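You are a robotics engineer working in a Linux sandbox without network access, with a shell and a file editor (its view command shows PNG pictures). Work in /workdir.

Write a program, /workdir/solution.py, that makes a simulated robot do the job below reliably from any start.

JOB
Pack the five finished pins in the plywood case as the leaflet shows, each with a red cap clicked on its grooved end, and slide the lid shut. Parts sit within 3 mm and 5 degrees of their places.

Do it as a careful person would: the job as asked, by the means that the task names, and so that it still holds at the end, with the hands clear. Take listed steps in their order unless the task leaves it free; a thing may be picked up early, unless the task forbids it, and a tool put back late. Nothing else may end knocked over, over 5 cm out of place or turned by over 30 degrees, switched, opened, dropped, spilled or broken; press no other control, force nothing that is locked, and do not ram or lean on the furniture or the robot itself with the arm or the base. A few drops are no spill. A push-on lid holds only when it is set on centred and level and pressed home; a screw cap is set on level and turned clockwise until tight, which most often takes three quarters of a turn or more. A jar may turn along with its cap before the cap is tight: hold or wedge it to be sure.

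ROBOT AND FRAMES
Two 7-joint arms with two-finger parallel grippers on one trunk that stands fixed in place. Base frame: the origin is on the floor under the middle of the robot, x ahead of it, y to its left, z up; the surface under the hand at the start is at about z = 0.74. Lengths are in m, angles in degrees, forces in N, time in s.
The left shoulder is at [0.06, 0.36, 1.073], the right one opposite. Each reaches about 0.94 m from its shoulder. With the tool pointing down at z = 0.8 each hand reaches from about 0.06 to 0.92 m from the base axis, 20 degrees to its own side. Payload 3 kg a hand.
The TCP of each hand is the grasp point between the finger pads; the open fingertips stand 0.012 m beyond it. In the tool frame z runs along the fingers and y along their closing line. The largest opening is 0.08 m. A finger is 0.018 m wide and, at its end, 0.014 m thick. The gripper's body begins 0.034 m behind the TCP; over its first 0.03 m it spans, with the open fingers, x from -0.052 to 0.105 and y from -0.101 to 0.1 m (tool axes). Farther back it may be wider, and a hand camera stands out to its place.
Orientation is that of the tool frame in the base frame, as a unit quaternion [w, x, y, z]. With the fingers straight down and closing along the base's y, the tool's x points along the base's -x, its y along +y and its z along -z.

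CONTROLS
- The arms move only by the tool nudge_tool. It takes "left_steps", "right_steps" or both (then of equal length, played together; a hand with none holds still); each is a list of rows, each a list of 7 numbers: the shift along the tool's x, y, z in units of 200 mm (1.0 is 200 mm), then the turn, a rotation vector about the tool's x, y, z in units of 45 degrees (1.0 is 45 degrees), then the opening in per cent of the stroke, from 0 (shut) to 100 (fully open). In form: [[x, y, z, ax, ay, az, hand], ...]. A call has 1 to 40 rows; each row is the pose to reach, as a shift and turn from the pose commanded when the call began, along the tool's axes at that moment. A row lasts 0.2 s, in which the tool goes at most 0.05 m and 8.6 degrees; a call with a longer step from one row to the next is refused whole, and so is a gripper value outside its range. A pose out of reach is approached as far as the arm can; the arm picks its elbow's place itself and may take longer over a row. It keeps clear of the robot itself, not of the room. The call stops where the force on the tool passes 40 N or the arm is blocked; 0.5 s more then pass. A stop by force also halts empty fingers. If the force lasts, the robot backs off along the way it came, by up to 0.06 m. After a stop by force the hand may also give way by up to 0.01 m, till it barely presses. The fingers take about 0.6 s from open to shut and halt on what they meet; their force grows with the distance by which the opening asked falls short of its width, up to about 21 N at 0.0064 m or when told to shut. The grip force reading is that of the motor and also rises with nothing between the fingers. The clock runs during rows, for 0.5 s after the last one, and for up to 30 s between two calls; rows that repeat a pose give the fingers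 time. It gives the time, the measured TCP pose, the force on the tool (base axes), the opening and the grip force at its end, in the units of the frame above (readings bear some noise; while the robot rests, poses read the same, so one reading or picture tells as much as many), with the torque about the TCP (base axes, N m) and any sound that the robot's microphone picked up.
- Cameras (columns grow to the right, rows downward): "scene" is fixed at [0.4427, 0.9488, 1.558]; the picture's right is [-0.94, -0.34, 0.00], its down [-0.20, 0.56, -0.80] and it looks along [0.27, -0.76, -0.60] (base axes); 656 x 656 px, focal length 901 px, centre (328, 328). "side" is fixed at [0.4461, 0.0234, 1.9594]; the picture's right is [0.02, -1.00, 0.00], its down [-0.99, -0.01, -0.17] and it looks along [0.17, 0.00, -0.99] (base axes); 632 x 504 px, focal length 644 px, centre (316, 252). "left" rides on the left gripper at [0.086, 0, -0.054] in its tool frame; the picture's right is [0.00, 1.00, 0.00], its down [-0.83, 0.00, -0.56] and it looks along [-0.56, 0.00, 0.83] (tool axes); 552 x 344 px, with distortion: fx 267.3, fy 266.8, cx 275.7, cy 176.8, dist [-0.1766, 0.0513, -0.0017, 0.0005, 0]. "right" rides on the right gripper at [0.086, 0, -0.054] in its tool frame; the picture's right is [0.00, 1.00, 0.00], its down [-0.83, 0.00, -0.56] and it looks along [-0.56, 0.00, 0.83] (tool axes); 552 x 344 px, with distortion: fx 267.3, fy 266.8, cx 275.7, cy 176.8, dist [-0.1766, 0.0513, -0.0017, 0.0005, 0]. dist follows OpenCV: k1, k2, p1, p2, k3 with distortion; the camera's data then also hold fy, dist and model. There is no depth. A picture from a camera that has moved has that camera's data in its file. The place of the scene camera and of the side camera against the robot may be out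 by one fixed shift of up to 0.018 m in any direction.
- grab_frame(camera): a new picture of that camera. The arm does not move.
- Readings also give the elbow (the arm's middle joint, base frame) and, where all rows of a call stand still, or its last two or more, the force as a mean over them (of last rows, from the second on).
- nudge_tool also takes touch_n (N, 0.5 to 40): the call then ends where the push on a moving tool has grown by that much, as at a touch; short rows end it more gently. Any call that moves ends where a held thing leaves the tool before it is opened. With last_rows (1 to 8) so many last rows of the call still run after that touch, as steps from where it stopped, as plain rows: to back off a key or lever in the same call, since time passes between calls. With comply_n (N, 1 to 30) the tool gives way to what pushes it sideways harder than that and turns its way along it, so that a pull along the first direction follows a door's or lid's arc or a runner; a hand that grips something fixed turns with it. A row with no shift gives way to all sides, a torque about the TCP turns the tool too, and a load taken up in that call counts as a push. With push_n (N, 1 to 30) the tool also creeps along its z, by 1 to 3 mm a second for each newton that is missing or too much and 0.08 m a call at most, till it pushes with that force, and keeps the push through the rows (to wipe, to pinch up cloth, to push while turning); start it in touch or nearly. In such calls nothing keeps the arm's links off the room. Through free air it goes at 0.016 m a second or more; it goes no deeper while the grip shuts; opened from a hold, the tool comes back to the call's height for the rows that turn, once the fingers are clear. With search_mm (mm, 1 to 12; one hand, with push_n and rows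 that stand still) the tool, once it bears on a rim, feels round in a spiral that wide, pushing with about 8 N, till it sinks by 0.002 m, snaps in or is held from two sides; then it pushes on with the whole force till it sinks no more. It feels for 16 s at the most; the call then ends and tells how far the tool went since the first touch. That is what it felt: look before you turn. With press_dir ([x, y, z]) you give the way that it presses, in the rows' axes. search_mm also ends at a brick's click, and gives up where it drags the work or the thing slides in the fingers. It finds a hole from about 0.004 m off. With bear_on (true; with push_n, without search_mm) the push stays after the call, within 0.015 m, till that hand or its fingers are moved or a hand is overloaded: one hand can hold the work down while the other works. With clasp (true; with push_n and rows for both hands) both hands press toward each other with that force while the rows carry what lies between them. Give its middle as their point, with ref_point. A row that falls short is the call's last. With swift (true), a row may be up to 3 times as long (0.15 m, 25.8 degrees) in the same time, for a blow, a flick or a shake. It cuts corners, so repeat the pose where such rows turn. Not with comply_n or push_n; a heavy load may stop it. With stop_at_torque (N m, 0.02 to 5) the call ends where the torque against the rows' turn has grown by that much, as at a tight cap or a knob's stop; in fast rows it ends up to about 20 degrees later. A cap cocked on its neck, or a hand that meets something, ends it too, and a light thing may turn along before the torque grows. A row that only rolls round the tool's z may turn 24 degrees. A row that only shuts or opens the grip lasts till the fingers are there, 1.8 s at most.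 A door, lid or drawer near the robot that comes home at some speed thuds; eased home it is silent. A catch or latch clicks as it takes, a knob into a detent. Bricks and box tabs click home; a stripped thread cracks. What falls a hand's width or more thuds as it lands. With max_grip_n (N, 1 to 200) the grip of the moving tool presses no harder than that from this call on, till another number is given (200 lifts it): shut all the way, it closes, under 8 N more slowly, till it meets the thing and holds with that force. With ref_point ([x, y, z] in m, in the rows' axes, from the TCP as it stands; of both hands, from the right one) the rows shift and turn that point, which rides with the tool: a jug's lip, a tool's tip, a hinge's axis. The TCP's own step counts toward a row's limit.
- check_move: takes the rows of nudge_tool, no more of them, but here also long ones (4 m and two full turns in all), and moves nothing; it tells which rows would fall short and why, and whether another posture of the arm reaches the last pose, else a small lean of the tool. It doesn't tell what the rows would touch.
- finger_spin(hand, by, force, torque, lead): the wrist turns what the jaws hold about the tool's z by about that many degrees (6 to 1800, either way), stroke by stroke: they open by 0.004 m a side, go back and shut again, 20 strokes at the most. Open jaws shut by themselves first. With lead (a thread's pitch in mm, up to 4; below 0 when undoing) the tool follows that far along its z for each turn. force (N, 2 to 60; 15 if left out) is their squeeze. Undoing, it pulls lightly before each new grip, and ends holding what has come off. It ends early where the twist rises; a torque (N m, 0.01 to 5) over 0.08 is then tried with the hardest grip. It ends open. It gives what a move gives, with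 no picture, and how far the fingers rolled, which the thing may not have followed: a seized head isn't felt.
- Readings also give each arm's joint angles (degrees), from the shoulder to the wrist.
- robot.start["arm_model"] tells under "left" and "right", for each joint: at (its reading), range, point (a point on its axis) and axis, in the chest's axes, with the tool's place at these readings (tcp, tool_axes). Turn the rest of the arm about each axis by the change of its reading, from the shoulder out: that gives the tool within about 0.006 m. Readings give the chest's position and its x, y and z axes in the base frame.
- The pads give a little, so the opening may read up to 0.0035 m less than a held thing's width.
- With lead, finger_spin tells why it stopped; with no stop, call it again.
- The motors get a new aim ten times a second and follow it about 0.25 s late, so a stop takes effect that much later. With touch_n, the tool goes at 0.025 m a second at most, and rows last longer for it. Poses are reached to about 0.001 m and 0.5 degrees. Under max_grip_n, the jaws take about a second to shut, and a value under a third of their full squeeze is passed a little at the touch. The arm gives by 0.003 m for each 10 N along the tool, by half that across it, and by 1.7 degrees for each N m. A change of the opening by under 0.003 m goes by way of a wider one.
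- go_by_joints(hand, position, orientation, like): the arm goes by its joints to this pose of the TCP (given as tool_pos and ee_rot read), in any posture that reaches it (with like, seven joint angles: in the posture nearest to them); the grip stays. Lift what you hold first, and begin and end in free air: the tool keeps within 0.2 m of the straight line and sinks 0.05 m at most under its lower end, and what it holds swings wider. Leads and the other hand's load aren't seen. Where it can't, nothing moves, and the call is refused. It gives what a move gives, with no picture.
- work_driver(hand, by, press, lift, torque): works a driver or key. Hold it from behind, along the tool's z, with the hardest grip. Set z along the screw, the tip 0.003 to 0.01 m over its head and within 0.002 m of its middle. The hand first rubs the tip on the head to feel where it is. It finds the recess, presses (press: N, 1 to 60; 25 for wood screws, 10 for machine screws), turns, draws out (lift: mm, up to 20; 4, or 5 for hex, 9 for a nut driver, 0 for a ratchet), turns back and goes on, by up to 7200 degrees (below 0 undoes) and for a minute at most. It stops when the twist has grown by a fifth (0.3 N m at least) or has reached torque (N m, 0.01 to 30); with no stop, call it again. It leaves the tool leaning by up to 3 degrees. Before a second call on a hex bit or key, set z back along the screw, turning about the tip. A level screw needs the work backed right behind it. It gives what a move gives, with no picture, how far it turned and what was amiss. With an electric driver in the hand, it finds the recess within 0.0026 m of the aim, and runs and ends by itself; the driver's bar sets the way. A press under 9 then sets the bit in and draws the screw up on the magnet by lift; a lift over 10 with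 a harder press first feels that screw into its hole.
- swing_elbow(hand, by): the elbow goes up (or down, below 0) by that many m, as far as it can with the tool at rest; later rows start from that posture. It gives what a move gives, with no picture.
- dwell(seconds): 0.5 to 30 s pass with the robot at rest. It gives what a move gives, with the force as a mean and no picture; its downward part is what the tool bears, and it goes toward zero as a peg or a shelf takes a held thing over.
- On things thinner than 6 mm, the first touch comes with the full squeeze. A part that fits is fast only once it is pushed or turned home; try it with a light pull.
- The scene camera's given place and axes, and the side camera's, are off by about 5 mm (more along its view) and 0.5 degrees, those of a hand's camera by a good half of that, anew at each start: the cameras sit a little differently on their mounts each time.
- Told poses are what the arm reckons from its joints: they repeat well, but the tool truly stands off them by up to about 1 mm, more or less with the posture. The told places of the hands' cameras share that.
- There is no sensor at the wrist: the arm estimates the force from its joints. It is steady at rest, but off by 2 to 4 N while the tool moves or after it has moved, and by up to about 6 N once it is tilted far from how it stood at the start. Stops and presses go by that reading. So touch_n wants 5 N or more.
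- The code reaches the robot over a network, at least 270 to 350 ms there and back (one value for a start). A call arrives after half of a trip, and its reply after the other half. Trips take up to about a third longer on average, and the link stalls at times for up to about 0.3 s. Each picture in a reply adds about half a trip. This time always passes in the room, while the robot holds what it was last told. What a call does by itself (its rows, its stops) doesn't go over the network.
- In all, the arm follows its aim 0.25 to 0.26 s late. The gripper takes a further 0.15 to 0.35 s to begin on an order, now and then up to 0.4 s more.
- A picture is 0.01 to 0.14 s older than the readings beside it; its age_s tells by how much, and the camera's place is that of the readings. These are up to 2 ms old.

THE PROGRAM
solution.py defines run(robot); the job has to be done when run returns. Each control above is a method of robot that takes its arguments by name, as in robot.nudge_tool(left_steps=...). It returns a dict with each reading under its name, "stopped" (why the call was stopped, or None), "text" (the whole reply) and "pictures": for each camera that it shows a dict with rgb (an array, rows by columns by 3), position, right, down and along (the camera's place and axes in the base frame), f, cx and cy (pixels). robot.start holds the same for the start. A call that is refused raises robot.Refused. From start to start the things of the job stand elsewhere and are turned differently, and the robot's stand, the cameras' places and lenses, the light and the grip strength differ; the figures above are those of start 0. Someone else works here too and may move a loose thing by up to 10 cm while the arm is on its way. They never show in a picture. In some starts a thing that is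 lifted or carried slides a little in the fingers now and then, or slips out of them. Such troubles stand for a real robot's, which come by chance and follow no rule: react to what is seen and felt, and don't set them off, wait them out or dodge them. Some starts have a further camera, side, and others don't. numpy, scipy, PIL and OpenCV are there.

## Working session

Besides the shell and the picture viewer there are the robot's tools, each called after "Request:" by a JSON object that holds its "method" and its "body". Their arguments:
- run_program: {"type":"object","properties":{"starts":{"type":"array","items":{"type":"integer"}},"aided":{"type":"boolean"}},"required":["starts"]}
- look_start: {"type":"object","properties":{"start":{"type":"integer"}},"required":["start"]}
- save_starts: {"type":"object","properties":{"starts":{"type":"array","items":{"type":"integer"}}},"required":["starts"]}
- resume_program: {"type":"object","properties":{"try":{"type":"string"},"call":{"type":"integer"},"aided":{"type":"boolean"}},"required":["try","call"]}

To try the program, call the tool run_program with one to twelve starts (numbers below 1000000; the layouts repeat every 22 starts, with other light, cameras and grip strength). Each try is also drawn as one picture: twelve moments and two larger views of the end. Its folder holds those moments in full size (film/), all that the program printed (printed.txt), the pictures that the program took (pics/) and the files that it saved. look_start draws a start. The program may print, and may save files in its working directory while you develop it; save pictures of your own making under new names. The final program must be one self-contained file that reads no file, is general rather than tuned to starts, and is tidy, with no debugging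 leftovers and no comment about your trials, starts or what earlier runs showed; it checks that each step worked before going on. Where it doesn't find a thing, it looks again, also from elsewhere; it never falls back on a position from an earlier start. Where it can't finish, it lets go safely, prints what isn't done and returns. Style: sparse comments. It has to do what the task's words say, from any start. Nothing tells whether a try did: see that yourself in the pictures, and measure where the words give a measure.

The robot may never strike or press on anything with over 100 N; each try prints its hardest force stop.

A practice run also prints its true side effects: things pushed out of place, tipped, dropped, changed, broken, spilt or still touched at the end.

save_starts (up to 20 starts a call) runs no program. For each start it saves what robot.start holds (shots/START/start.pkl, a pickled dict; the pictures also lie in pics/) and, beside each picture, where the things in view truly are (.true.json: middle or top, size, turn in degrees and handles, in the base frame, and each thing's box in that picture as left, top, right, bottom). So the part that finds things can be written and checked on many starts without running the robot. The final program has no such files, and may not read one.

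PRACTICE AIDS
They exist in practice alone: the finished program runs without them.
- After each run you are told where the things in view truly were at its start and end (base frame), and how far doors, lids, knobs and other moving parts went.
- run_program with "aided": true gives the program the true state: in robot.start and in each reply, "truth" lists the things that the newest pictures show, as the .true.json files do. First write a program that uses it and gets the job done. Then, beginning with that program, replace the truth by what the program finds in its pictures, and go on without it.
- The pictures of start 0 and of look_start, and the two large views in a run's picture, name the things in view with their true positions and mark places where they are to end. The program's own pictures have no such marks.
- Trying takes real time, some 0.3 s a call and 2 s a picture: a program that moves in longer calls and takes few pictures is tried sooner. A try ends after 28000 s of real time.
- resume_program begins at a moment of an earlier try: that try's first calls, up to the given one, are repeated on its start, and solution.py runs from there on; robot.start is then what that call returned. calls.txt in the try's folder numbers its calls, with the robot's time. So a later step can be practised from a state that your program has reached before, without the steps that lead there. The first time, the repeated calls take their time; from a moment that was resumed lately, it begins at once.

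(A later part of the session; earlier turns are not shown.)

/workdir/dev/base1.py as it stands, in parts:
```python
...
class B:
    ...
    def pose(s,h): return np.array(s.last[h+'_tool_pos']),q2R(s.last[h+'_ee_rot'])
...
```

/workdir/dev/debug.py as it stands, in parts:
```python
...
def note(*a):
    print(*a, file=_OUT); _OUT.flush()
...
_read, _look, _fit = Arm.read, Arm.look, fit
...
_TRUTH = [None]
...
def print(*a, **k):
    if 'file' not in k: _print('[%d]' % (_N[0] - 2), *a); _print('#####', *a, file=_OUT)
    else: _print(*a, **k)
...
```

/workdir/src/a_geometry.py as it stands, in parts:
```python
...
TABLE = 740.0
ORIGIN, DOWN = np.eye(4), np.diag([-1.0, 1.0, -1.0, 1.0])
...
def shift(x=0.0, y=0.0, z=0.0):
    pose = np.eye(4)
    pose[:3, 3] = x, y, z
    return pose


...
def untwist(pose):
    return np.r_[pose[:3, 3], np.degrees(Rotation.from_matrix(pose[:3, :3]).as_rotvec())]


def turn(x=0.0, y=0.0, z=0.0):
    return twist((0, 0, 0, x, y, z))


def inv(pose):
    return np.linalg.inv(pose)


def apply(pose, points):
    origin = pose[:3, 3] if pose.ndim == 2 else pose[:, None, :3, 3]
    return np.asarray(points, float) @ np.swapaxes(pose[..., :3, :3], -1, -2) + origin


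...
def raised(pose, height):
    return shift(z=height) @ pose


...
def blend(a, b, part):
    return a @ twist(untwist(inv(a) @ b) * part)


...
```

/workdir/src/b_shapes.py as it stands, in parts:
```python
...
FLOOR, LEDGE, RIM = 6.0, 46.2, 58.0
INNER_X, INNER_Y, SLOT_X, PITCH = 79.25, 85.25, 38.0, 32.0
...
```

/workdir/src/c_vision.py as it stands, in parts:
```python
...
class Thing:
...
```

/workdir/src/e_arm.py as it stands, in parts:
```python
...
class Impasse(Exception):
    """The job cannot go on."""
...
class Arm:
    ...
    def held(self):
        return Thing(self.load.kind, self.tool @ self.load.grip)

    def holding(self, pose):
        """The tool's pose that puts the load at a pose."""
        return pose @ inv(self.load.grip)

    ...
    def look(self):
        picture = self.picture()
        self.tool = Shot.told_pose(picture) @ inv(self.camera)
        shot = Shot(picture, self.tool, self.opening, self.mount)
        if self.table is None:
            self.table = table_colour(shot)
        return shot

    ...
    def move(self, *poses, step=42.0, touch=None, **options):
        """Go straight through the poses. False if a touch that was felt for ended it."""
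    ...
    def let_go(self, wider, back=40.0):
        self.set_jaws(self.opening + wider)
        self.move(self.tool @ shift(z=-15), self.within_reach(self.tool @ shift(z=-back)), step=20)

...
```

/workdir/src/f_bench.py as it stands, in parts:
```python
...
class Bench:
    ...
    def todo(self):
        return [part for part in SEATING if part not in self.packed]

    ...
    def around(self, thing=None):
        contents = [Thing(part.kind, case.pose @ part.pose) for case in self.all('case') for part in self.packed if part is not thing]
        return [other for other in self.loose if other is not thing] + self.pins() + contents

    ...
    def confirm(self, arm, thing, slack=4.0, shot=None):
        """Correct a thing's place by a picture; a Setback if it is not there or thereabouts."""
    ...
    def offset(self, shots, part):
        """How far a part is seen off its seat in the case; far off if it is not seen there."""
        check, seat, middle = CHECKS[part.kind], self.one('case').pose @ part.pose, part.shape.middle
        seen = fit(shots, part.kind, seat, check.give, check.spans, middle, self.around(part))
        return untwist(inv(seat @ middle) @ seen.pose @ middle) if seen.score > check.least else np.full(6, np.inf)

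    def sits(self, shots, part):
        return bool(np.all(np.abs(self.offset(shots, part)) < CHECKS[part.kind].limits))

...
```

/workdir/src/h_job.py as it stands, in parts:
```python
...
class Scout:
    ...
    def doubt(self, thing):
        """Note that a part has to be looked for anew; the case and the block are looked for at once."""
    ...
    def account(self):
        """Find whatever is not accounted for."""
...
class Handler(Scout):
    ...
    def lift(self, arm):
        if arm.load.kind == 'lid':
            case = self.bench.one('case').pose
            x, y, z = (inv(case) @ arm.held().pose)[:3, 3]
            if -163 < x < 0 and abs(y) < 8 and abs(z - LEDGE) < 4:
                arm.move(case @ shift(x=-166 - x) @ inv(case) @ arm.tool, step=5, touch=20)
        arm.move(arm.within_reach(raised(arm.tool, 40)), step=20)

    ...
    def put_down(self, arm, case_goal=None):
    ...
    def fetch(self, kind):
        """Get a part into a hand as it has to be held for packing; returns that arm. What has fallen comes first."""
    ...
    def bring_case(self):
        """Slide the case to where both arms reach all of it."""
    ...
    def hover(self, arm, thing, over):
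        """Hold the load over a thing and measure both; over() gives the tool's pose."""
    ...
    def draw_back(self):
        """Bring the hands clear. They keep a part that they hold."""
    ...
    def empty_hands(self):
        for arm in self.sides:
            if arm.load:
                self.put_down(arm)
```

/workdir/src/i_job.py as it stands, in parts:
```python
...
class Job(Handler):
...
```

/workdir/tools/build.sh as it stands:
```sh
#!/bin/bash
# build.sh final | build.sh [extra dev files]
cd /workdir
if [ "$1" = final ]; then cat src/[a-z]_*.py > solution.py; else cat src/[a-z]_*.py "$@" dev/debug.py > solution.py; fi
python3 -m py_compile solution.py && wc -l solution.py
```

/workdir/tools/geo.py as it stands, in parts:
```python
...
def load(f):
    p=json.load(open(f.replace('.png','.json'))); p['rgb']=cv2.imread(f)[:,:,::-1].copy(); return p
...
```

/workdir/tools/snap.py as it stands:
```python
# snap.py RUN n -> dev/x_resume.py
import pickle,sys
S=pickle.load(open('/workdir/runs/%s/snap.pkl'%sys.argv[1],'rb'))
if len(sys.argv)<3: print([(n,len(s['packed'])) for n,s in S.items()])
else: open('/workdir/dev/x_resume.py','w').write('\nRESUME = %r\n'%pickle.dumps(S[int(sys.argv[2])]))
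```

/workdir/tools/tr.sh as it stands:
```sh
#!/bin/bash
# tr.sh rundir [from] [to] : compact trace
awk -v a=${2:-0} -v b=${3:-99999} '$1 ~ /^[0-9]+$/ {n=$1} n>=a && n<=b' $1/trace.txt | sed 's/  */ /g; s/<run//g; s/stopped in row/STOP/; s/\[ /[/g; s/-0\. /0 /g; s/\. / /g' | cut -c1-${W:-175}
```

```bash
cd /workdir && ./py tools/snap.py 018_start7 271 && cat > dev/x_ins.py <<'EOF'


def _report(arm, case, tag):
    s = arm.look()
    c = _fit([s], 'case', case.pose, (6, 6, 0, 0, 0, 4), (6, 6, 0, 0, 0, 3), others=_JOB[0].bench.around(case) + ([arm.held()] if arm.load else []))
    T = [o for o in _TRUTH[0] if 'black' in o['name'] and o['centre'][1] < 0.1]
    note('   REP', tag, 'tcp', untwist(inv(c.pose) @ arm.tool @ turn(z=-90) @ DOWN), 'case', untwist(inv(case.pose) @ c.pose)[[0, 1, 5]], [(apply(inv(c.pose), 1000 * np.array(o['centre'])), o['tilt'], o['foot_top_z']) for o in T])

def _work(self):
    part = self.bench.todo()[0]
    case, kind = self.bring_case(), part.kind
    arm, (slot, _, seat) = self.fetch(kind), part.pose[:3, 3]
    for rep in range(3):
        self.hover(arm, case, lambda: arm.holding(case.pose @ shift(slot, 0, RIM + 25)))
        def by_end(gap, height, tilt):
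            end = shift(slot, arm.sign * (INNER_Y - gap), height) @ turn(x=-arm.sign * tilt)
            return arm.holding(case.pose @ end @ shift(y=-arm.sign * 84.5))
        low = 29.0
        tilt = np.degrees(np.arcsin((RIM + 7 - low) / 169))
        overhang, lever = 16 * np.sin(np.radians(tilt)), 84.5 + arm.load.grip[0, 3]
        arm.move(by_end(overhang + 2.5, RIM + 6, tilt), step=15)
        _report(arm, case, 'above')
        way = [by_end(overhang + 2.5, 42, tilt), by_end(overhang + 1.5, low + 2, tilt), by_end(overhang - 1.5, low, tilt),
               by_end(overhang - 2.5, seat - 2.5 - lever * np.sin(np.radians(tilt)), tilt)]
        if rep == 1:
            for k, p in enumerate(way[:3] + [blend(way[2], way[3], t) for t in (0.25, 0.5, 0.75, 1)]):
                ok = arm.move(p, step=3, touch=16); _report(arm, case, k)
                if not ok: break
        else:
            arm.move(*way, step=3, touch=16); _report(arm, case, 'end')
        self.lift(arm); self.put_down(arm); arm = self.fetch(kind)
    raise Impasse('test')
Job.work = _work
EOF
tools/build.sh dev/x_resume.py dev/x_ins.py
```

```text
1883 solution.py
```

Request:
{"method": "resume_program", "body": {"try": "018_start7", "call": 271, "aided": true}}

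```text
start 7: the program ran to its end; ended at 701 s after 81 calls; force stops 0; side effects: none; picture: runs/019_start7/film.png
truly, at the start (base frame, m): plywood case middle [0.754, 0.006, 0.769], turned -82.0 degrees; beech comb middle [0.888, -0.263, 0.75], turned -92.0 degrees; black comb middle [0.842, 0.266, 0.748], turned -88.0 degrees; beech comb middle [0.837, -0.271, 0.75], turned -82.0 degrees; black comb middle [0.904, 0.202, 0.748], turned -81.0 degrees; finished steel pin middle [0.763, 0.381, 0.823], turned -92.0 degrees; finished steel pin middle [0.762, 0.336, 0.823], turned -92.0 degrees; finished steel pin middle [0.76, 0.291, 0.823], turned -92.0 degrees; finished steel pin middle [0.758, 0.246, 0.823], turned -92.0 degrees; finished steel pin middle [0.756, 0.201, 0.823], turned -92.0 degrees; sliding plywood lid middle [0.688, -0.335, 0.752], turned -91.0 degrees; red end cap middle [0.56, 0.284, 0.749], turned -65.0 degrees; red end cap middle [0.55, 0.202, 0.749], turned -94.0 degrees; red end cap middle [0.646, 0.254, 0.749], turned -103.0 degrees; red end cap middle [0.682, 0.158, 0.749], turned -89.0 degrees; red end cap middle [0.616, 0.144, 0.749], turned -66.0 degrees
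truly, at the end (base frame, m): plywood case middle [0.691, 0.006, 0.769], turned -76.0 degrees; beech comb middle [0.654, -0.003, 0.756], turned -76.0 degrees; black comb middle [0.56, -0.075, 0.748], turned 90.0 degrees; beech comb middle [0.728, 0.015, 0.756], turned -76.0 degrees; black comb middle [0.904, 0.202, 0.748], turned -81.0 degrees; finished steel pin middle [0.675, 0.068, 0.766], turned -76.0 degrees; finished steel pin middle [0.706, -0.057, 0.766], turned -76.0 degrees; finished steel pin middle [0.683, 0.037, 0.766], turned -76.0 degrees; finished steel pin middle [0.698, -0.026, 0.766], turned -76.0 degrees; finished steel pin middle [0.69, 0.005, 0.766], turned -76.0 degrees; sliding plywood lid middle [0.688, -0.335, 0.752], turned -91.0 degrees; red end cap middle [0.742, 0.085, 0.766], turned -76.0 degrees; red end cap middle [0.773, -0.04, 0.766], turned -76.0 degrees; red end cap middle [0.75, 0.053, 0.766], turned -76.0 degrees; red end cap middle [0.757, 0.022, 0.766], turned 104.0 degrees; red end cap middle [0.765, -0.009, 0.766], turned 104.0 degrees
[342] Not done, as test. Still to go in: 2 x black comb, 1 x lid.
```

```bash
cd /workdir && W=220 tools/tr.sh runs/019_start7 0 999 | grep  "REP\|check_load\|STOP\|LOOK l [a-z]*<*[a-z]* drift" | sed 's/array//g; s/stopped.*//' | cut -c1-200 | grep -v LOOK; grep -B1 "REP" runs/019_start7/trace.txt | grep LOOK | awk '{printf "%s ", $1}'
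```

```text
 fit check_load<hover black comb [730.5 3 83.1 -0.2 -0.3 12.1] d [0 0.9 -0.1 0 -0.6 0.1] 0.79 ERR [0.5 -1 0.6] tilt 2/0 yaw -179.9
 REP above tcp [36.7 16.7 97.5 -11.9 0 0.4] case [0.5 0.3 -0.1] [(([37 , 0.3, 90 ]), 12, [0.804, 0.856])]
 REP end tcp [36.3 18.1 46.7 -11.7 -0.2 0.1] case [0.7 1.2 0.1] [(([37.3, 1.3, 37 ]), 2, [0.766, 0.788])]
 fit check_load<hover black comb [731.3 3 83.9 -0.8 -0.1 12.2] d [0.2 0.9 -0.3 0 -0.6 0.1] 0.81 ERR [0.3 -0.8 0.4] tilt 1/1 yaw -179.8
 REP above tcp [37.5 16 97.2 -11.1 -0.4 0 ] case [0.4 0.2 -0.1] [(([37.8, 0 , 90 ]), 11, [0.805, 0.855])]
 REP 0 tcp [36.2 16.3 74.5 -12 0.3 0.1] case [0.1 0.2 -0.1] [(([37.2, 0.2, 68 ]), 12, [0.782, 0.834])]
 REP 1 tcp [36.6 16.3 63.6 -11.5 -0.2 0.1] case [0.3 -0.2 0 ] [(([36.7, -0.4, 56 ]), 12, [0.771, 0.822])]
 REP 2 tcp [36.5 18.1 62.7 -11.6 -0.2 0 ] case [0.5 0.7 0 ] [(([37.2, 1.6, 56 ]), 12, [0.77, 0.821])]
 REP 3 tcp [36.5 17.9 57.9 -11.7 0.3 -0.5] case [1.4 3.5 0.7] [(([37 , 1.3, 51 ]), 12, [0.766, 0.816])]
 REP 4 tcp [35.6 17.4 53.1 -11.6 0.2 -0.6] case [1.6 3.2 0.7] [(([35.6, 0.9, 45 ]), 7, [0.766, 0.804])]
 REP 5 tcp [36 17.5 48 -11.7 -0.2 -0.7] case [1.8 3.1 0.7] [(([36.6, 1.7, 39 ]), 3, [0.766, 0.792])]
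 REP 6 tcp [35.7 17.1 45.4 -11.8 0.1 -0.6] case [2.1 2.8 0.7] [(([36.1, 1 , 35 ]), 1, [0.766, 0.784])]
 fit check_load<hover black comb [730.2 8.3 83.5 -0.9 -0.3 13 ] d [1.2 1 0 0.1 -0.9 0 ] 0.78 ERR [1.2 -1.6 1 ] tilt 1/1 yaw -180.0
 REP above tcp [36.4 15.5 97.4 -11.2 0 -0.1] case [0.1 0.5 0 ] [(([36.7, -0.1, 89 ]), 11, [0.804, 0.854])]
 REP end tcp [37.1 16.4 46 -11.4 -0.1 0.4] case [0.2 1 -0.3] [(([38.1, 1.4, 36 ]), 1, [0.766, 0.786])]
283 285 300 302 304 306 308 310 312 314 329 331 
```

```bash
cd /workdir && ./py tools/snap.py 018_start6 327 && cat > dev/x_ins.py <<'EOF'


def _truth(case):
    return [(apply(inv(case.pose), 1000 * np.array(o['centre'])), o['tilt']) for o in _TRUTH[0] if 'black' in o['name'] and abs(apply(inv(case.pose), 1000 * np.array(o['centre']))[0] - _SLOT[0]) < 20]
_SLOT = [0]
def _work(self):
    part = self.bench.todo()[0]; rng = np.random.default_rng(1)
    case, kind = self.bring_case(), part.kind
    slot, _, seat = part.pose[:3, 3]; _SLOT[0] = slot
    for rep in range(24):
      try:
        variant = rep % 3
        if variant == 0: ex = rng.uniform(-0.8, 0.8)
        self.bring_case()
        arm = self.fetch(kind)
        self.hover(arm, case, lambda: arm.holding(case.pose @ shift(slot, 0, RIM + 25)))
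        def by_end(gap, height, tilt, aside=0.0):
            end = shift(slot + aside + ex, arm.sign * (INNER_Y - gap), height) @ turn(x=-arm.sign * tilt)
            return arm.holding(case.pose @ end @ shift(y=-arm.sign * 84.5))
        low = 29.0
        tilt = np.degrees(np.arcsin((RIM + 7 - low) / 169))
        overhang, lever = 16 * np.sin(np.radians(tilt)), 84.5 + arm.load.grip[0, 3]
        arm.move(by_end(overhang + 2.5, RIM + 6, tilt), step=15)
        bottom = seat - 2.5 - lever * np.sin(np.radians(tilt))
        H = np.linspace(46, bottom, 33)
        gaps_ = np.interp(H, [bottom, low, low + 2, 42], [-4, -1, 1.5, 2.5])
        amp = [0, 1.3, 2.2][variant]
        way = [by_end(overhang + g, h, tilt, amp * np.sin(k * np.pi / 2) - min(0, g) * slot / INNER_Y) for k, (h, g) in enumerate(zip(H, gaps_))]
        before = case.pose
        ok = arm.move(*way, step=4, touch=16)
        pads = (0, 0, 6); high = apply(arm.tool, pads)[2] - (TABLE + seat + apply(inv(arm.load.grip), pads)[2])
        arm.look(); t1 = _truth(case)
        arm.let_go(8, 60)
        arm.move(raised(arm.tool, 40), case.pose @ shift(slot - 20, 0, 135) @ DOWN)
        shot = arm.look(); self.bench.confirm(arm, case, 6, shot)
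        off = self.bench.offset([shot], part)
        note('   REP', variant, 'ex %.1f' % ex, ok, 'high %.1f' % high, t1, 'after', _truth(case), off, 'case', untwist(inv(before) @ case.pose)[[0, 1, 5]])
        there = Thing(kind, case.pose @ part.pose)
        if self.bench.sits([shot], part): self.bench.loose.append(there)
        else:
            self.doubt(there); self.account()
            if part in self.bench.packed: self.bench.packed.remove(part); self.bench.loose.append(there)
      except Setback as s:
        print('SETBACK', s); self.draw_back()
        if s.doubted: self.doubt(s.doubted)
        self.empty_hands(); self.account()
    raise Impasse('test')
Job.work = _work
EOF
tools/build.sh dev/x_resume.py dev/x_ins.py
```

```text
1898 solution.py
```

Request:
{"method": "resume_program", "body": {"try": "018_start6", "call": 327, "aided": true}}

```text
start 6: the program ran to its end; ended at 839 s after 62 calls; force stops 0; side effects: none; picture: runs/020_start6/film.png
truly, at the start (base frame, m): plywood case middle [0.798, -0.045, 0.769], turned -89.0 degrees; beech comb middle [0.904, -0.251, 0.75], turned -106.0 degrees; black comb middle [0.849, 0.226, 0.748], turned -93.0 degrees; beech comb middle [0.795, -0.291, 0.75], turned -88.0 degrees; black comb middle [0.919, 0.233, 0.748], turned -67.0 degrees; finished steel pin middle [0.757, 0.337, 0.823], turned -84.0 degrees; finished steel pin middle [0.761, 0.292, 0.823], turned -84.0 degrees; finished steel pin middle [0.766, 0.247, 0.823], turned -84.0 degrees; finished steel pin middle [0.771, 0.202, 0.823], turned -84.0 degrees; finished steel pin middle [0.776, 0.158, 0.823], turned -84.0 degrees; sliding plywood lid middle [0.646, -0.347, 0.752], turned -75.0 degrees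; red end cap middle [0.557, 0.307, 0.749], turned -97.0 degrees; red end cap middle [0.685, 0.166, 0.749], turned -61.0 degrees; red end cap middle [0.585, 0.128, 0.749], turned -121.0 degrees; red end cap middle [0.588, 0.208, 0.749], turned -61.0 degrees; red end cap middle [0.592, 0.17, 0.749], turned -59.0 degrees
truly, at the end (base frame, m): plywood case middle [0.69, -0.035, 0.769], turned -90.0 degrees; beech comb middle [0.652, -0.036, 0.756], turned -90.0 degrees; black comb middle [0.728, -0.036, 0.775], turned -90.0 degrees; beech comb middle [0.728, -0.036, 0.756], turned -90.0 degrees; black comb middle [0.652, -0.036, 0.775], turned -90.0 degrees; finished steel pin middle [0.69, 0.028, 0.766], turned -90.0 degrees; finished steel pin middle [0.69, -0.1, 0.766], turned -90.0 degrees; finished steel pin middle [0.69, -0.004, 0.766], turned -90.0 degrees; finished steel pin middle [0.69, -0.068, 0.766], turned -90.0 degrees; finished steel pin middle [0.69, -0.036, 0.766], turned -90.0 degrees; sliding plywood lid middle [0.646, -0.347, 0.752], turned -75.0 degrees; red end cap middle [0.759, 0.028, 0.766], turned -90.0 degrees; red end cap middle [0.759, -0.1, 0.766], turned -90.0 degrees; red end cap middle [0.759, -0.036, 0.766], turned -90.0 degrees; red end cap middle [0.759, -0.004, 0.766], turned 90.0 degrees; red end cap middle [0.759, -0.068, 0.766], turned 90.0 degrees
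[369] SETBACK the black comb does not stay where it is
[385] SETBACK there is no loose black comb
[388] SETBACK there is no loose black comb
[388] SETBACK there is no loose black comb
[388] SETBACK there is no loose black comb
[388] SETBACK there is no loose black comb
[388] SETBACK there is no loose black comb
[388] SETBACK there is no loose black comb
[388] SETBACK there is no loose black comb
[388] SETBACK there is no loose black comb
[388] SETBACK there is no loose black comb
[388] SETBACK there is no loose black comb
[388] SETBACK there is no loose black comb
[388] SETBACK there is no loose black comb
[388] SETBACK there is no loose black comb
[388] SETBACK there is no loose black comb
[388] SETBACK there is no loose black comb
[388] SETBACK there is no loose black comb
[388] SETBACK there is no loose black comb
[388] SETBACK there is no loose black comb
[388] SETBACK there is no loose black comb
[388] SETBACK there is no loose black comb
[388] Not done, as test. Still to go in: 1 x lid.
```

```bash
cd /workdir && W=220 tools/tr.sh runs/020_start6 0 9999 | grep  "REP\|####" | sed 's/array//g; s/[()]//g; s/ ,/,/g' | cut -c1-170
```

```text
 REP 0 ex 0.0 True high 2.5 [[-40.3, 2.1, 38 ], 3] after [[-39.2, -0.1, 35 ], 0] [0 -0.1 0 0.2 0.1 0 ] case [-1 2.1 -0.1]
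 REP 1 ex 0.0 False high 5.1 [[-39.5, 2.7, 43 ], 6] after [[-39.9, -0.2, 35 ], 0] [0 -0.1 -0.4 -0.2 0.1 0 ] case [-0.5 1.9 0 ]
##### SETBACK the black comb does not stay where it is
##### SETBACK there is no loose black comb
##### SETBACK there is no loose black comb
##### SETBACK there is no loose black comb
##### SETBACK there is no loose black comb
##### SETBACK there is no loose black comb
##### SETBACK there is no loose black comb
##### SETBACK there is no loose black comb
##### SETBACK there is no loose black comb
##### SETBACK there is no loose black comb
##### SETBACK there is no loose black comb
##### SETBACK there is no loose black comb
##### SETBACK there is no loose black comb
##### SETBACK there is no loose black comb
##### SETBACK there is no loose black comb
##### SETBACK there is no loose black comb
##### SETBACK there is no loose black comb
##### SETBACK there is no loose black comb
##### SETBACK there is no loose black comb
##### SETBACK there is no loose black comb
##### SETBACK there is no loose black comb
##### SETBACK there is no loose black comb
##### Not done, as test Still to go in: 1 x lid.
```

```bash
cd /workdir && wc -l src/*.py && cat tools/build.sh
```

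```text
  133 src/a_geometry.py
  134 src/b_shapes.py
  233 src/c_vision.py
   86 src/d_search.py
  138 src/d_stray.py
  215 src/e_arm.py
  109 src/f_bench.py
  207 src/g_plans.py
  324 src/h_job.py
  179 src/i_job.py
 1758 total
#!/bin/bash
# build.sh final | build.sh [extra dev files]
cd /workdir
if [ "$1" = final ]; then cat src/[a-z]_*.py > solution.py; else cat src/[a-z]_*.py "$@" dev/debug.py > solution.py; fi
python3 -m py_compile solution.py && wc -l solution.py
```

```bash
cd /workdir && cat src/a_geometry.py src/b_shapes.py
```

```text
"""Pack five capped pins into the plywood case as the leaflet shows and slide the lid shut.

Lengths are in mm and angles in degrees. Poses are 4 x 4 matrices in the base frame. A part's
own frame has its origin in the middle of its foot, x away from the robot, y left and z up.
"""
from collections import Counter, namedtuple
from contextlib import suppress
from copy import copy
from dataclasses import dataclass
from functools import lru_cache
from itertools import product

import cv2
import numpy as np
from scipy.spatial import ConvexHull, cKDTree
from scipy.spatial.transform import Rotation

TABLE = 740.0
ORIGIN, DOWN = np.eye(4), np.diag([-1.0, 1.0, -1.0, 1.0])


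# ---------------------------------------------------------------- geometry

def shift(x=0.0, y=0.0, z=0.0):
    pose = np.eye(4)
    pose[:3, 3] = x, y, z
    return pose


def twist(step):
    """A shift and a rotation vector as a pose, or rows of them as a stack of poses."""
    step = np.asarray(step, float)
    pose = np.tile(np.eye(4), step.shape[:-1] + (1, 1))
    pose[..., :3, 3], pose[..., :3, :3] = step[..., :3], Rotation.from_rotvec(np.radians(step[..., 3:])).as_matrix()
    return pose


def untwist(pose):
    return np.r_[pose[:3, 3], np.degrees(Rotation.from_matrix(pose[:3, :3]).as_rotvec())]


def turn(x=0.0, y=0.0, z=0.0):
    return twist((0, 0, 0, x, y, z))


def inv(pose):
    return np.linalg.inv(pose)


def apply(pose, points):
    origin = pose[:3, 3] if pose.ndim == 2 else pose[:, None, :3, 3]
    return np.asarray(points, float) @ np.swapaxes(pose[..., :3, :3], -1, -2) + origin


def on_table(x, y, yaw=0.0):
    return shift(x, y, TABLE) @ turn(z=yaw)


def at(position, pose):
    """The pose's orientation at another position."""
    return shift(*position - pose[:3, 3]) @ pose


def moved(pose, step, about):
    """The pose after a step that is given in a frame of its own."""
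    return pose @ about @ twist(step) @ inv(about)


def raised(pose, height):
    return shift(z=height) @ pose


def pitched(azimuth, pitch):
    """The tool, camera on top, swung up from pointing down toward the azimuth."""
    return turn(z=azimuth) @ turn(y=-pitch) @ turn(z=180) @ DOWN


def spanning(start, end):
    """The frame midway between two points, with y along them and z upward."""
    y, pose = unit(end - start), shift(*(start + end) / 2)
    x = unit(np.cross(y, [0, 0, 1]))
    pose[:3, :3] = np.c_[x, y, np.cross(x, y)]
    return pose


def bearing(vector):
    return float(np.degrees(np.arctan2(vector[1], vector[0])))


def heading(pose):
    return bearing(pose[:, 0])


def apart(a, b):
    return float(np.linalg.norm(a[:2, 3] - b[:2, 3]))


def gaps(a, b):
    """The distance and the angle between two poses."""
    return np.linalg.norm(untwist(inv(a) @ b).reshape(2, 3), axis=1)


def blend(a, b, part):
    return a @ twist(untwist(inv(a) @ b) * part)


def slid(a, b, part):
    """That part of the way from a to b, along a straight line."""
    return at(a[:3, 3] + part * (b - a)[:3, 3], blend(a, b, part))


def unit(vectors):
    return vectors / (np.linalg.norm(vectors, axis=-1, keepdims=True) + 1e-12)


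def grid(*axes):
    return np.stack(np.meshgrid(*axes, indexing='ij'), -1).astype(float)


def corners(x, y, z):
    return np.array(list(product(x, y, z)), float)


def pierced(points, eye, planes):
    """Which points a convex solid hides from the eye."""
    depth = points @ planes[:, :3].T + planes[:, 3] + 0.1
    rate = (eye - points) @ planes[:, :3].T
    cross = -depth / np.where(np.abs(rate) < 1e-9, 1e-9, rate)
    enter = np.where(rate < 0, cross, 0).max(1).clip(0)
    leave = np.where(rate >= 0, cross, 1).min(1).clip(None, 1)
    return leave > enter


# ---------------------------------------------------------------- the parts

class Shape:
    """Straight edges, turned outlines (radius, height) about z, and the convex solids behind them."""

    def __init__(self, size, solids, lines=(), turned=(), spacing=2.0, plain=0.07):
        self.size, self.turned, self.plain = np.array(size, float), turned, plain
        self.planes = [np.unique(ConvexHull(s).equations.round(6), axis=0) for s in solids]
        self.spacing, self.cloud = spacing, np.unique(np.concatenate([self.skin(s) for s in solids]), axis=0)
        self.edges = [self.along(a, b) for line in lines for a, b in zip(line, line[1:])]
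        self.hull = np.concatenate([*solids, *[drum(radius, [z]) for profile in turned for radius, z in profile]])
        self.middle = shift(z=size[2] / 2)

    def along(self, a, b):
        a, b = np.array(a, float), np.array(b, float)
        count = max(1, int(np.linalg.norm(b - a) / self.spacing))
        points = a + (np.arange(1, count + 1) / (count + 1))[:, None] * (b - a)
        return points, np.tile(unit(b - a), (count, 1))

    def rims(self, profile, eye):
        angle = np.radians(np.arange(0, 360, 9))
        out = np.stack([np.cos(angle), np.sin(angle), 0 * angle], 1)
        facing, distance = np.arctan2(eye[1], eye[0]), np.hypot(eye[0], eye[1])
        for (r0, z0), (r1, z1), (r2, z2) in zip(profile, profile[1:], profile[2:]):
            ring = r1 * out + [0, 0, z1]
            below = ((eye - ring) * ((z1 - z0) * out + [0, 0, r0 - r1])).sum(1) > 0
            above = ((eye - ring) * ((z2 - z1) * out + [0, 0, r1 - r2])).sum(1) > 0
            yield ring[below != above], np.cross([0, 0, 1], out)[below != above]
            if r1 == r2 < distance:
                for side in facing + np.array([-1, 1]) * np.arccos(r1 / distance):
                    x, y = r1 * np.cos(side), r1 * np.sin(side)
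                    yield self.along((x, y, z1), (x, y, z2))

    def hides(self, points, eye):
        return np.any([pierced(points, eye, planes) for planes in self.planes], axis=0)

    def outline(self, eye):
        """Points on the edges that the eye sees, their directions and the edge each is on."""
        edges = self.edges + [rim for profile in self.turned for rim in self.rims(profile, eye)]
        points, directions = (np.concatenate(part) for part in zip(*edges))
        edge = np.concatenate([np.full(len(e[0]), k) for k, e in enumerate(edges)])
        seen = ~self.hides(points, eye)
        return points[seen], directions[seen], edge[seen]

    def wire(self, count=72):
        """Some edge points and their directions: of all edges, or of a turned shape as seen along x."""
        edges = self.outline(np.array([200, 0, self.size[2] / 2]))[:2] if self.turned else map(np.concatenate, zip(*self.edges))
        return [part[np.linspace(0, len(part) - 1, count).astype(int)] for part in edges]

    def skin(self, solid):
        """Points on a solid's top, or all over it if the shape is slim enough to fall over."""
        spans = [np.linspace(a, b, int((b - a) / 10.5) + 2) for a, b in zip(np.min(solid, 0), np.max(solid, 0))]
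        return grid(*spans[:2], spans[2] if self.size[0] < 20 else spans[2][-1:]).reshape(-1, 3)


def loop(x, y, z):
    return [(x[0], y[0], z), (x[1], y[0], z), (x[1], y[1], z), (x[0], y[1], z), (x[0], y[0], z)]


def posts(x, y, z):
    return [[(a, b, z[0]), (a, b, z[1])] for a in x for b in y]


def drum(radius, z):
    return [(radius * np.cos(a), radius * np.sin(a), h) for a in np.arange(12) * np.pi / 6 for h in z]


FLOOR, LEDGE, RIM = 6.0, 46.2, 58.0
INNER_X, INNER_Y, SLOT_X, PITCH = 79.25, 85.25, 38.0, 32.0
PIN_LEVEL, PIN_FOOT, PIN_LENGTH, CAPPED_LENGTH, HOLE_PITCH = 26.5, 8.0, 150.0, 153.0, 45.0
HANDLE_X, PLATE, HANDLE_TOP = -71.5, 4.0, 24.0


def case_shape():
    x, y = INNER_X, INNER_Y
    solids = [corners((-88, 88), (-95, 95), (0, FLOOR)), corners((-88, -x), (-95, 95), (0, LEDGE)),
              corners((x, 88), (-95, 95), (0, RIM))]
    lines = [loop((-x, x), (-y, y), FLOOR)]
    for s in (-1, 1):
        solids += [corners((-88, 88), (s * y, s * 95), (0, LEDGE)), corners((-76, 88), (s * y, s * 95), (52.2, RIM)),
                   corners((-76, 88), (s * 90.5, s * 95), (0, RIM))]
        solids += [corners((c - 12.4, c + 12.4), (s * 78.7, s * y), (0, 44)) for c in (-SLOT_X, SLOT_X)]
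        lines += [[(x, 0, RIM), (x, s * y, RIM), (-76, s * y, RIM), (-76, s * 95, RIM), (88, s * 95, RIM), (88, 0, RIM)],
                  [(-x, 0, LEDGE), (-x, s * y, LEDGE), (x, s * y, LEDGE)],
                  [(-88, 0, LEDGE), (-88, s * 95, LEDGE), (-88, s * 95, 0)], [(88, s * 95, 0), (88, s * 95, RIM)]]
    return Shape((176, 190, RIM), solids, lines, spacing=2.5)


def comb_shape(teeth, back, **options):
    """A comb with the tips of its teeth and its back at those heights."""
    root, ends = teeth + 8 * np.sign(back - teeth), [(84.5, back), (-84.5, back)]
    edge = [(-84.5, teeth), *[(y + 8 * k, teeth if k else root) for y in PITCH * np.arange(-2, 3) for k in (-1, 0, 1)],
            (84.5, teeth)]
    solids = [[(x, y, z) for x in (-6, 6) for y, h in pair for z in (back, h)] for pair in zip(edge, edge[1:])]
    lines = [[(x, y, z) for y, z in edge + ends + edge[:1]] for x in (-6, 6)]
    lines += [[(-6, y, z), (6, y, z)] for y, z in edge + ends]
    solids.append(corners((-6, 6), (-84.5, 84.5), (back, root)))
    return Shape((12, 169, max(teeth, back)), solids, lines, spacing=1.5, **options)


def block_shape():
    x, y = (-35, 35), (-115, 115)
    lines = [loop(x, y, 32)] + posts(x, y, (0, 32)) + [[(x[0], end, 0), (x[1], end, 0)] for end in y]
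    return Shape((70, 230, 32), [corners(x, y, (0, 32))], lines, spacing=2.5)


def lid_shape():
    x, y = (HANDLE_X - 8, HANDLE_X + 8), (-27.5, 27.5)
    plate = [(-83.5, -89.5), (77.5, -89.5), (83.5, -86.5), (83.5, 86.5), (77.5, 89.5), (-83.5, 89.5), (-83.5, -89.5)]
    solids = [[(*p, z) for p in plate for z in (0, PLATE)], corners(x, y, (0, HANDLE_TOP))]
    lines = [[(*p, PLATE) for p in plate], loop(x, y, HANDLE_TOP)] + posts(x, y, (PLATE, HANDLE_TOP))
    return Shape((167, 179, PLATE), solids, lines)


def cap_profile(z):
    return [(0, z), (8.5, z), (8.5, z + 16.5), (7.0, z + 18), (0, z + 18)]


PIN_PROFILE = [(0, 0), (5, 0), (6, 1), (6, PIN_LENGTH - 1), (5, PIN_LENGTH), (0, PIN_LENGTH)]
SHAPES = {
    'case': case_shape(),
    'beech comb': comb_shape(20, 0),
    'black comb': comb_shape(0, 17, plain=0.045),
    'block': block_shape(),
    'lid': lid_shape(),
    'cap': Shape((17, 17, 18), [drum(7.0, (0.5, 17.5))], turned=[cap_profile(0)], spacing=1.0),
    'pin': Shape((12, 12, PIN_LENGTH), [drum(5.0, (1, 149))], turned=[PIN_PROFILE]),
    'capped pin': Shape((17, 17, CAPPED_LENGTH), [drum(5.0, (1, 149)), drum(8.3, (135.2, 151))],
                        turned=[PIN_PROFILE, cap_profile(CAPPED_LENGTH - 18)], spacing=1.5),
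}
FINGER_CORNERS = np.r_[corners((-11, 11), (-0.5, 17), (-7, 14)), corners((-13, 13), (8, 29), (-45, -18))]
FINGER = Shape((0, 0, 0), [FINGER_CORNERS])
```

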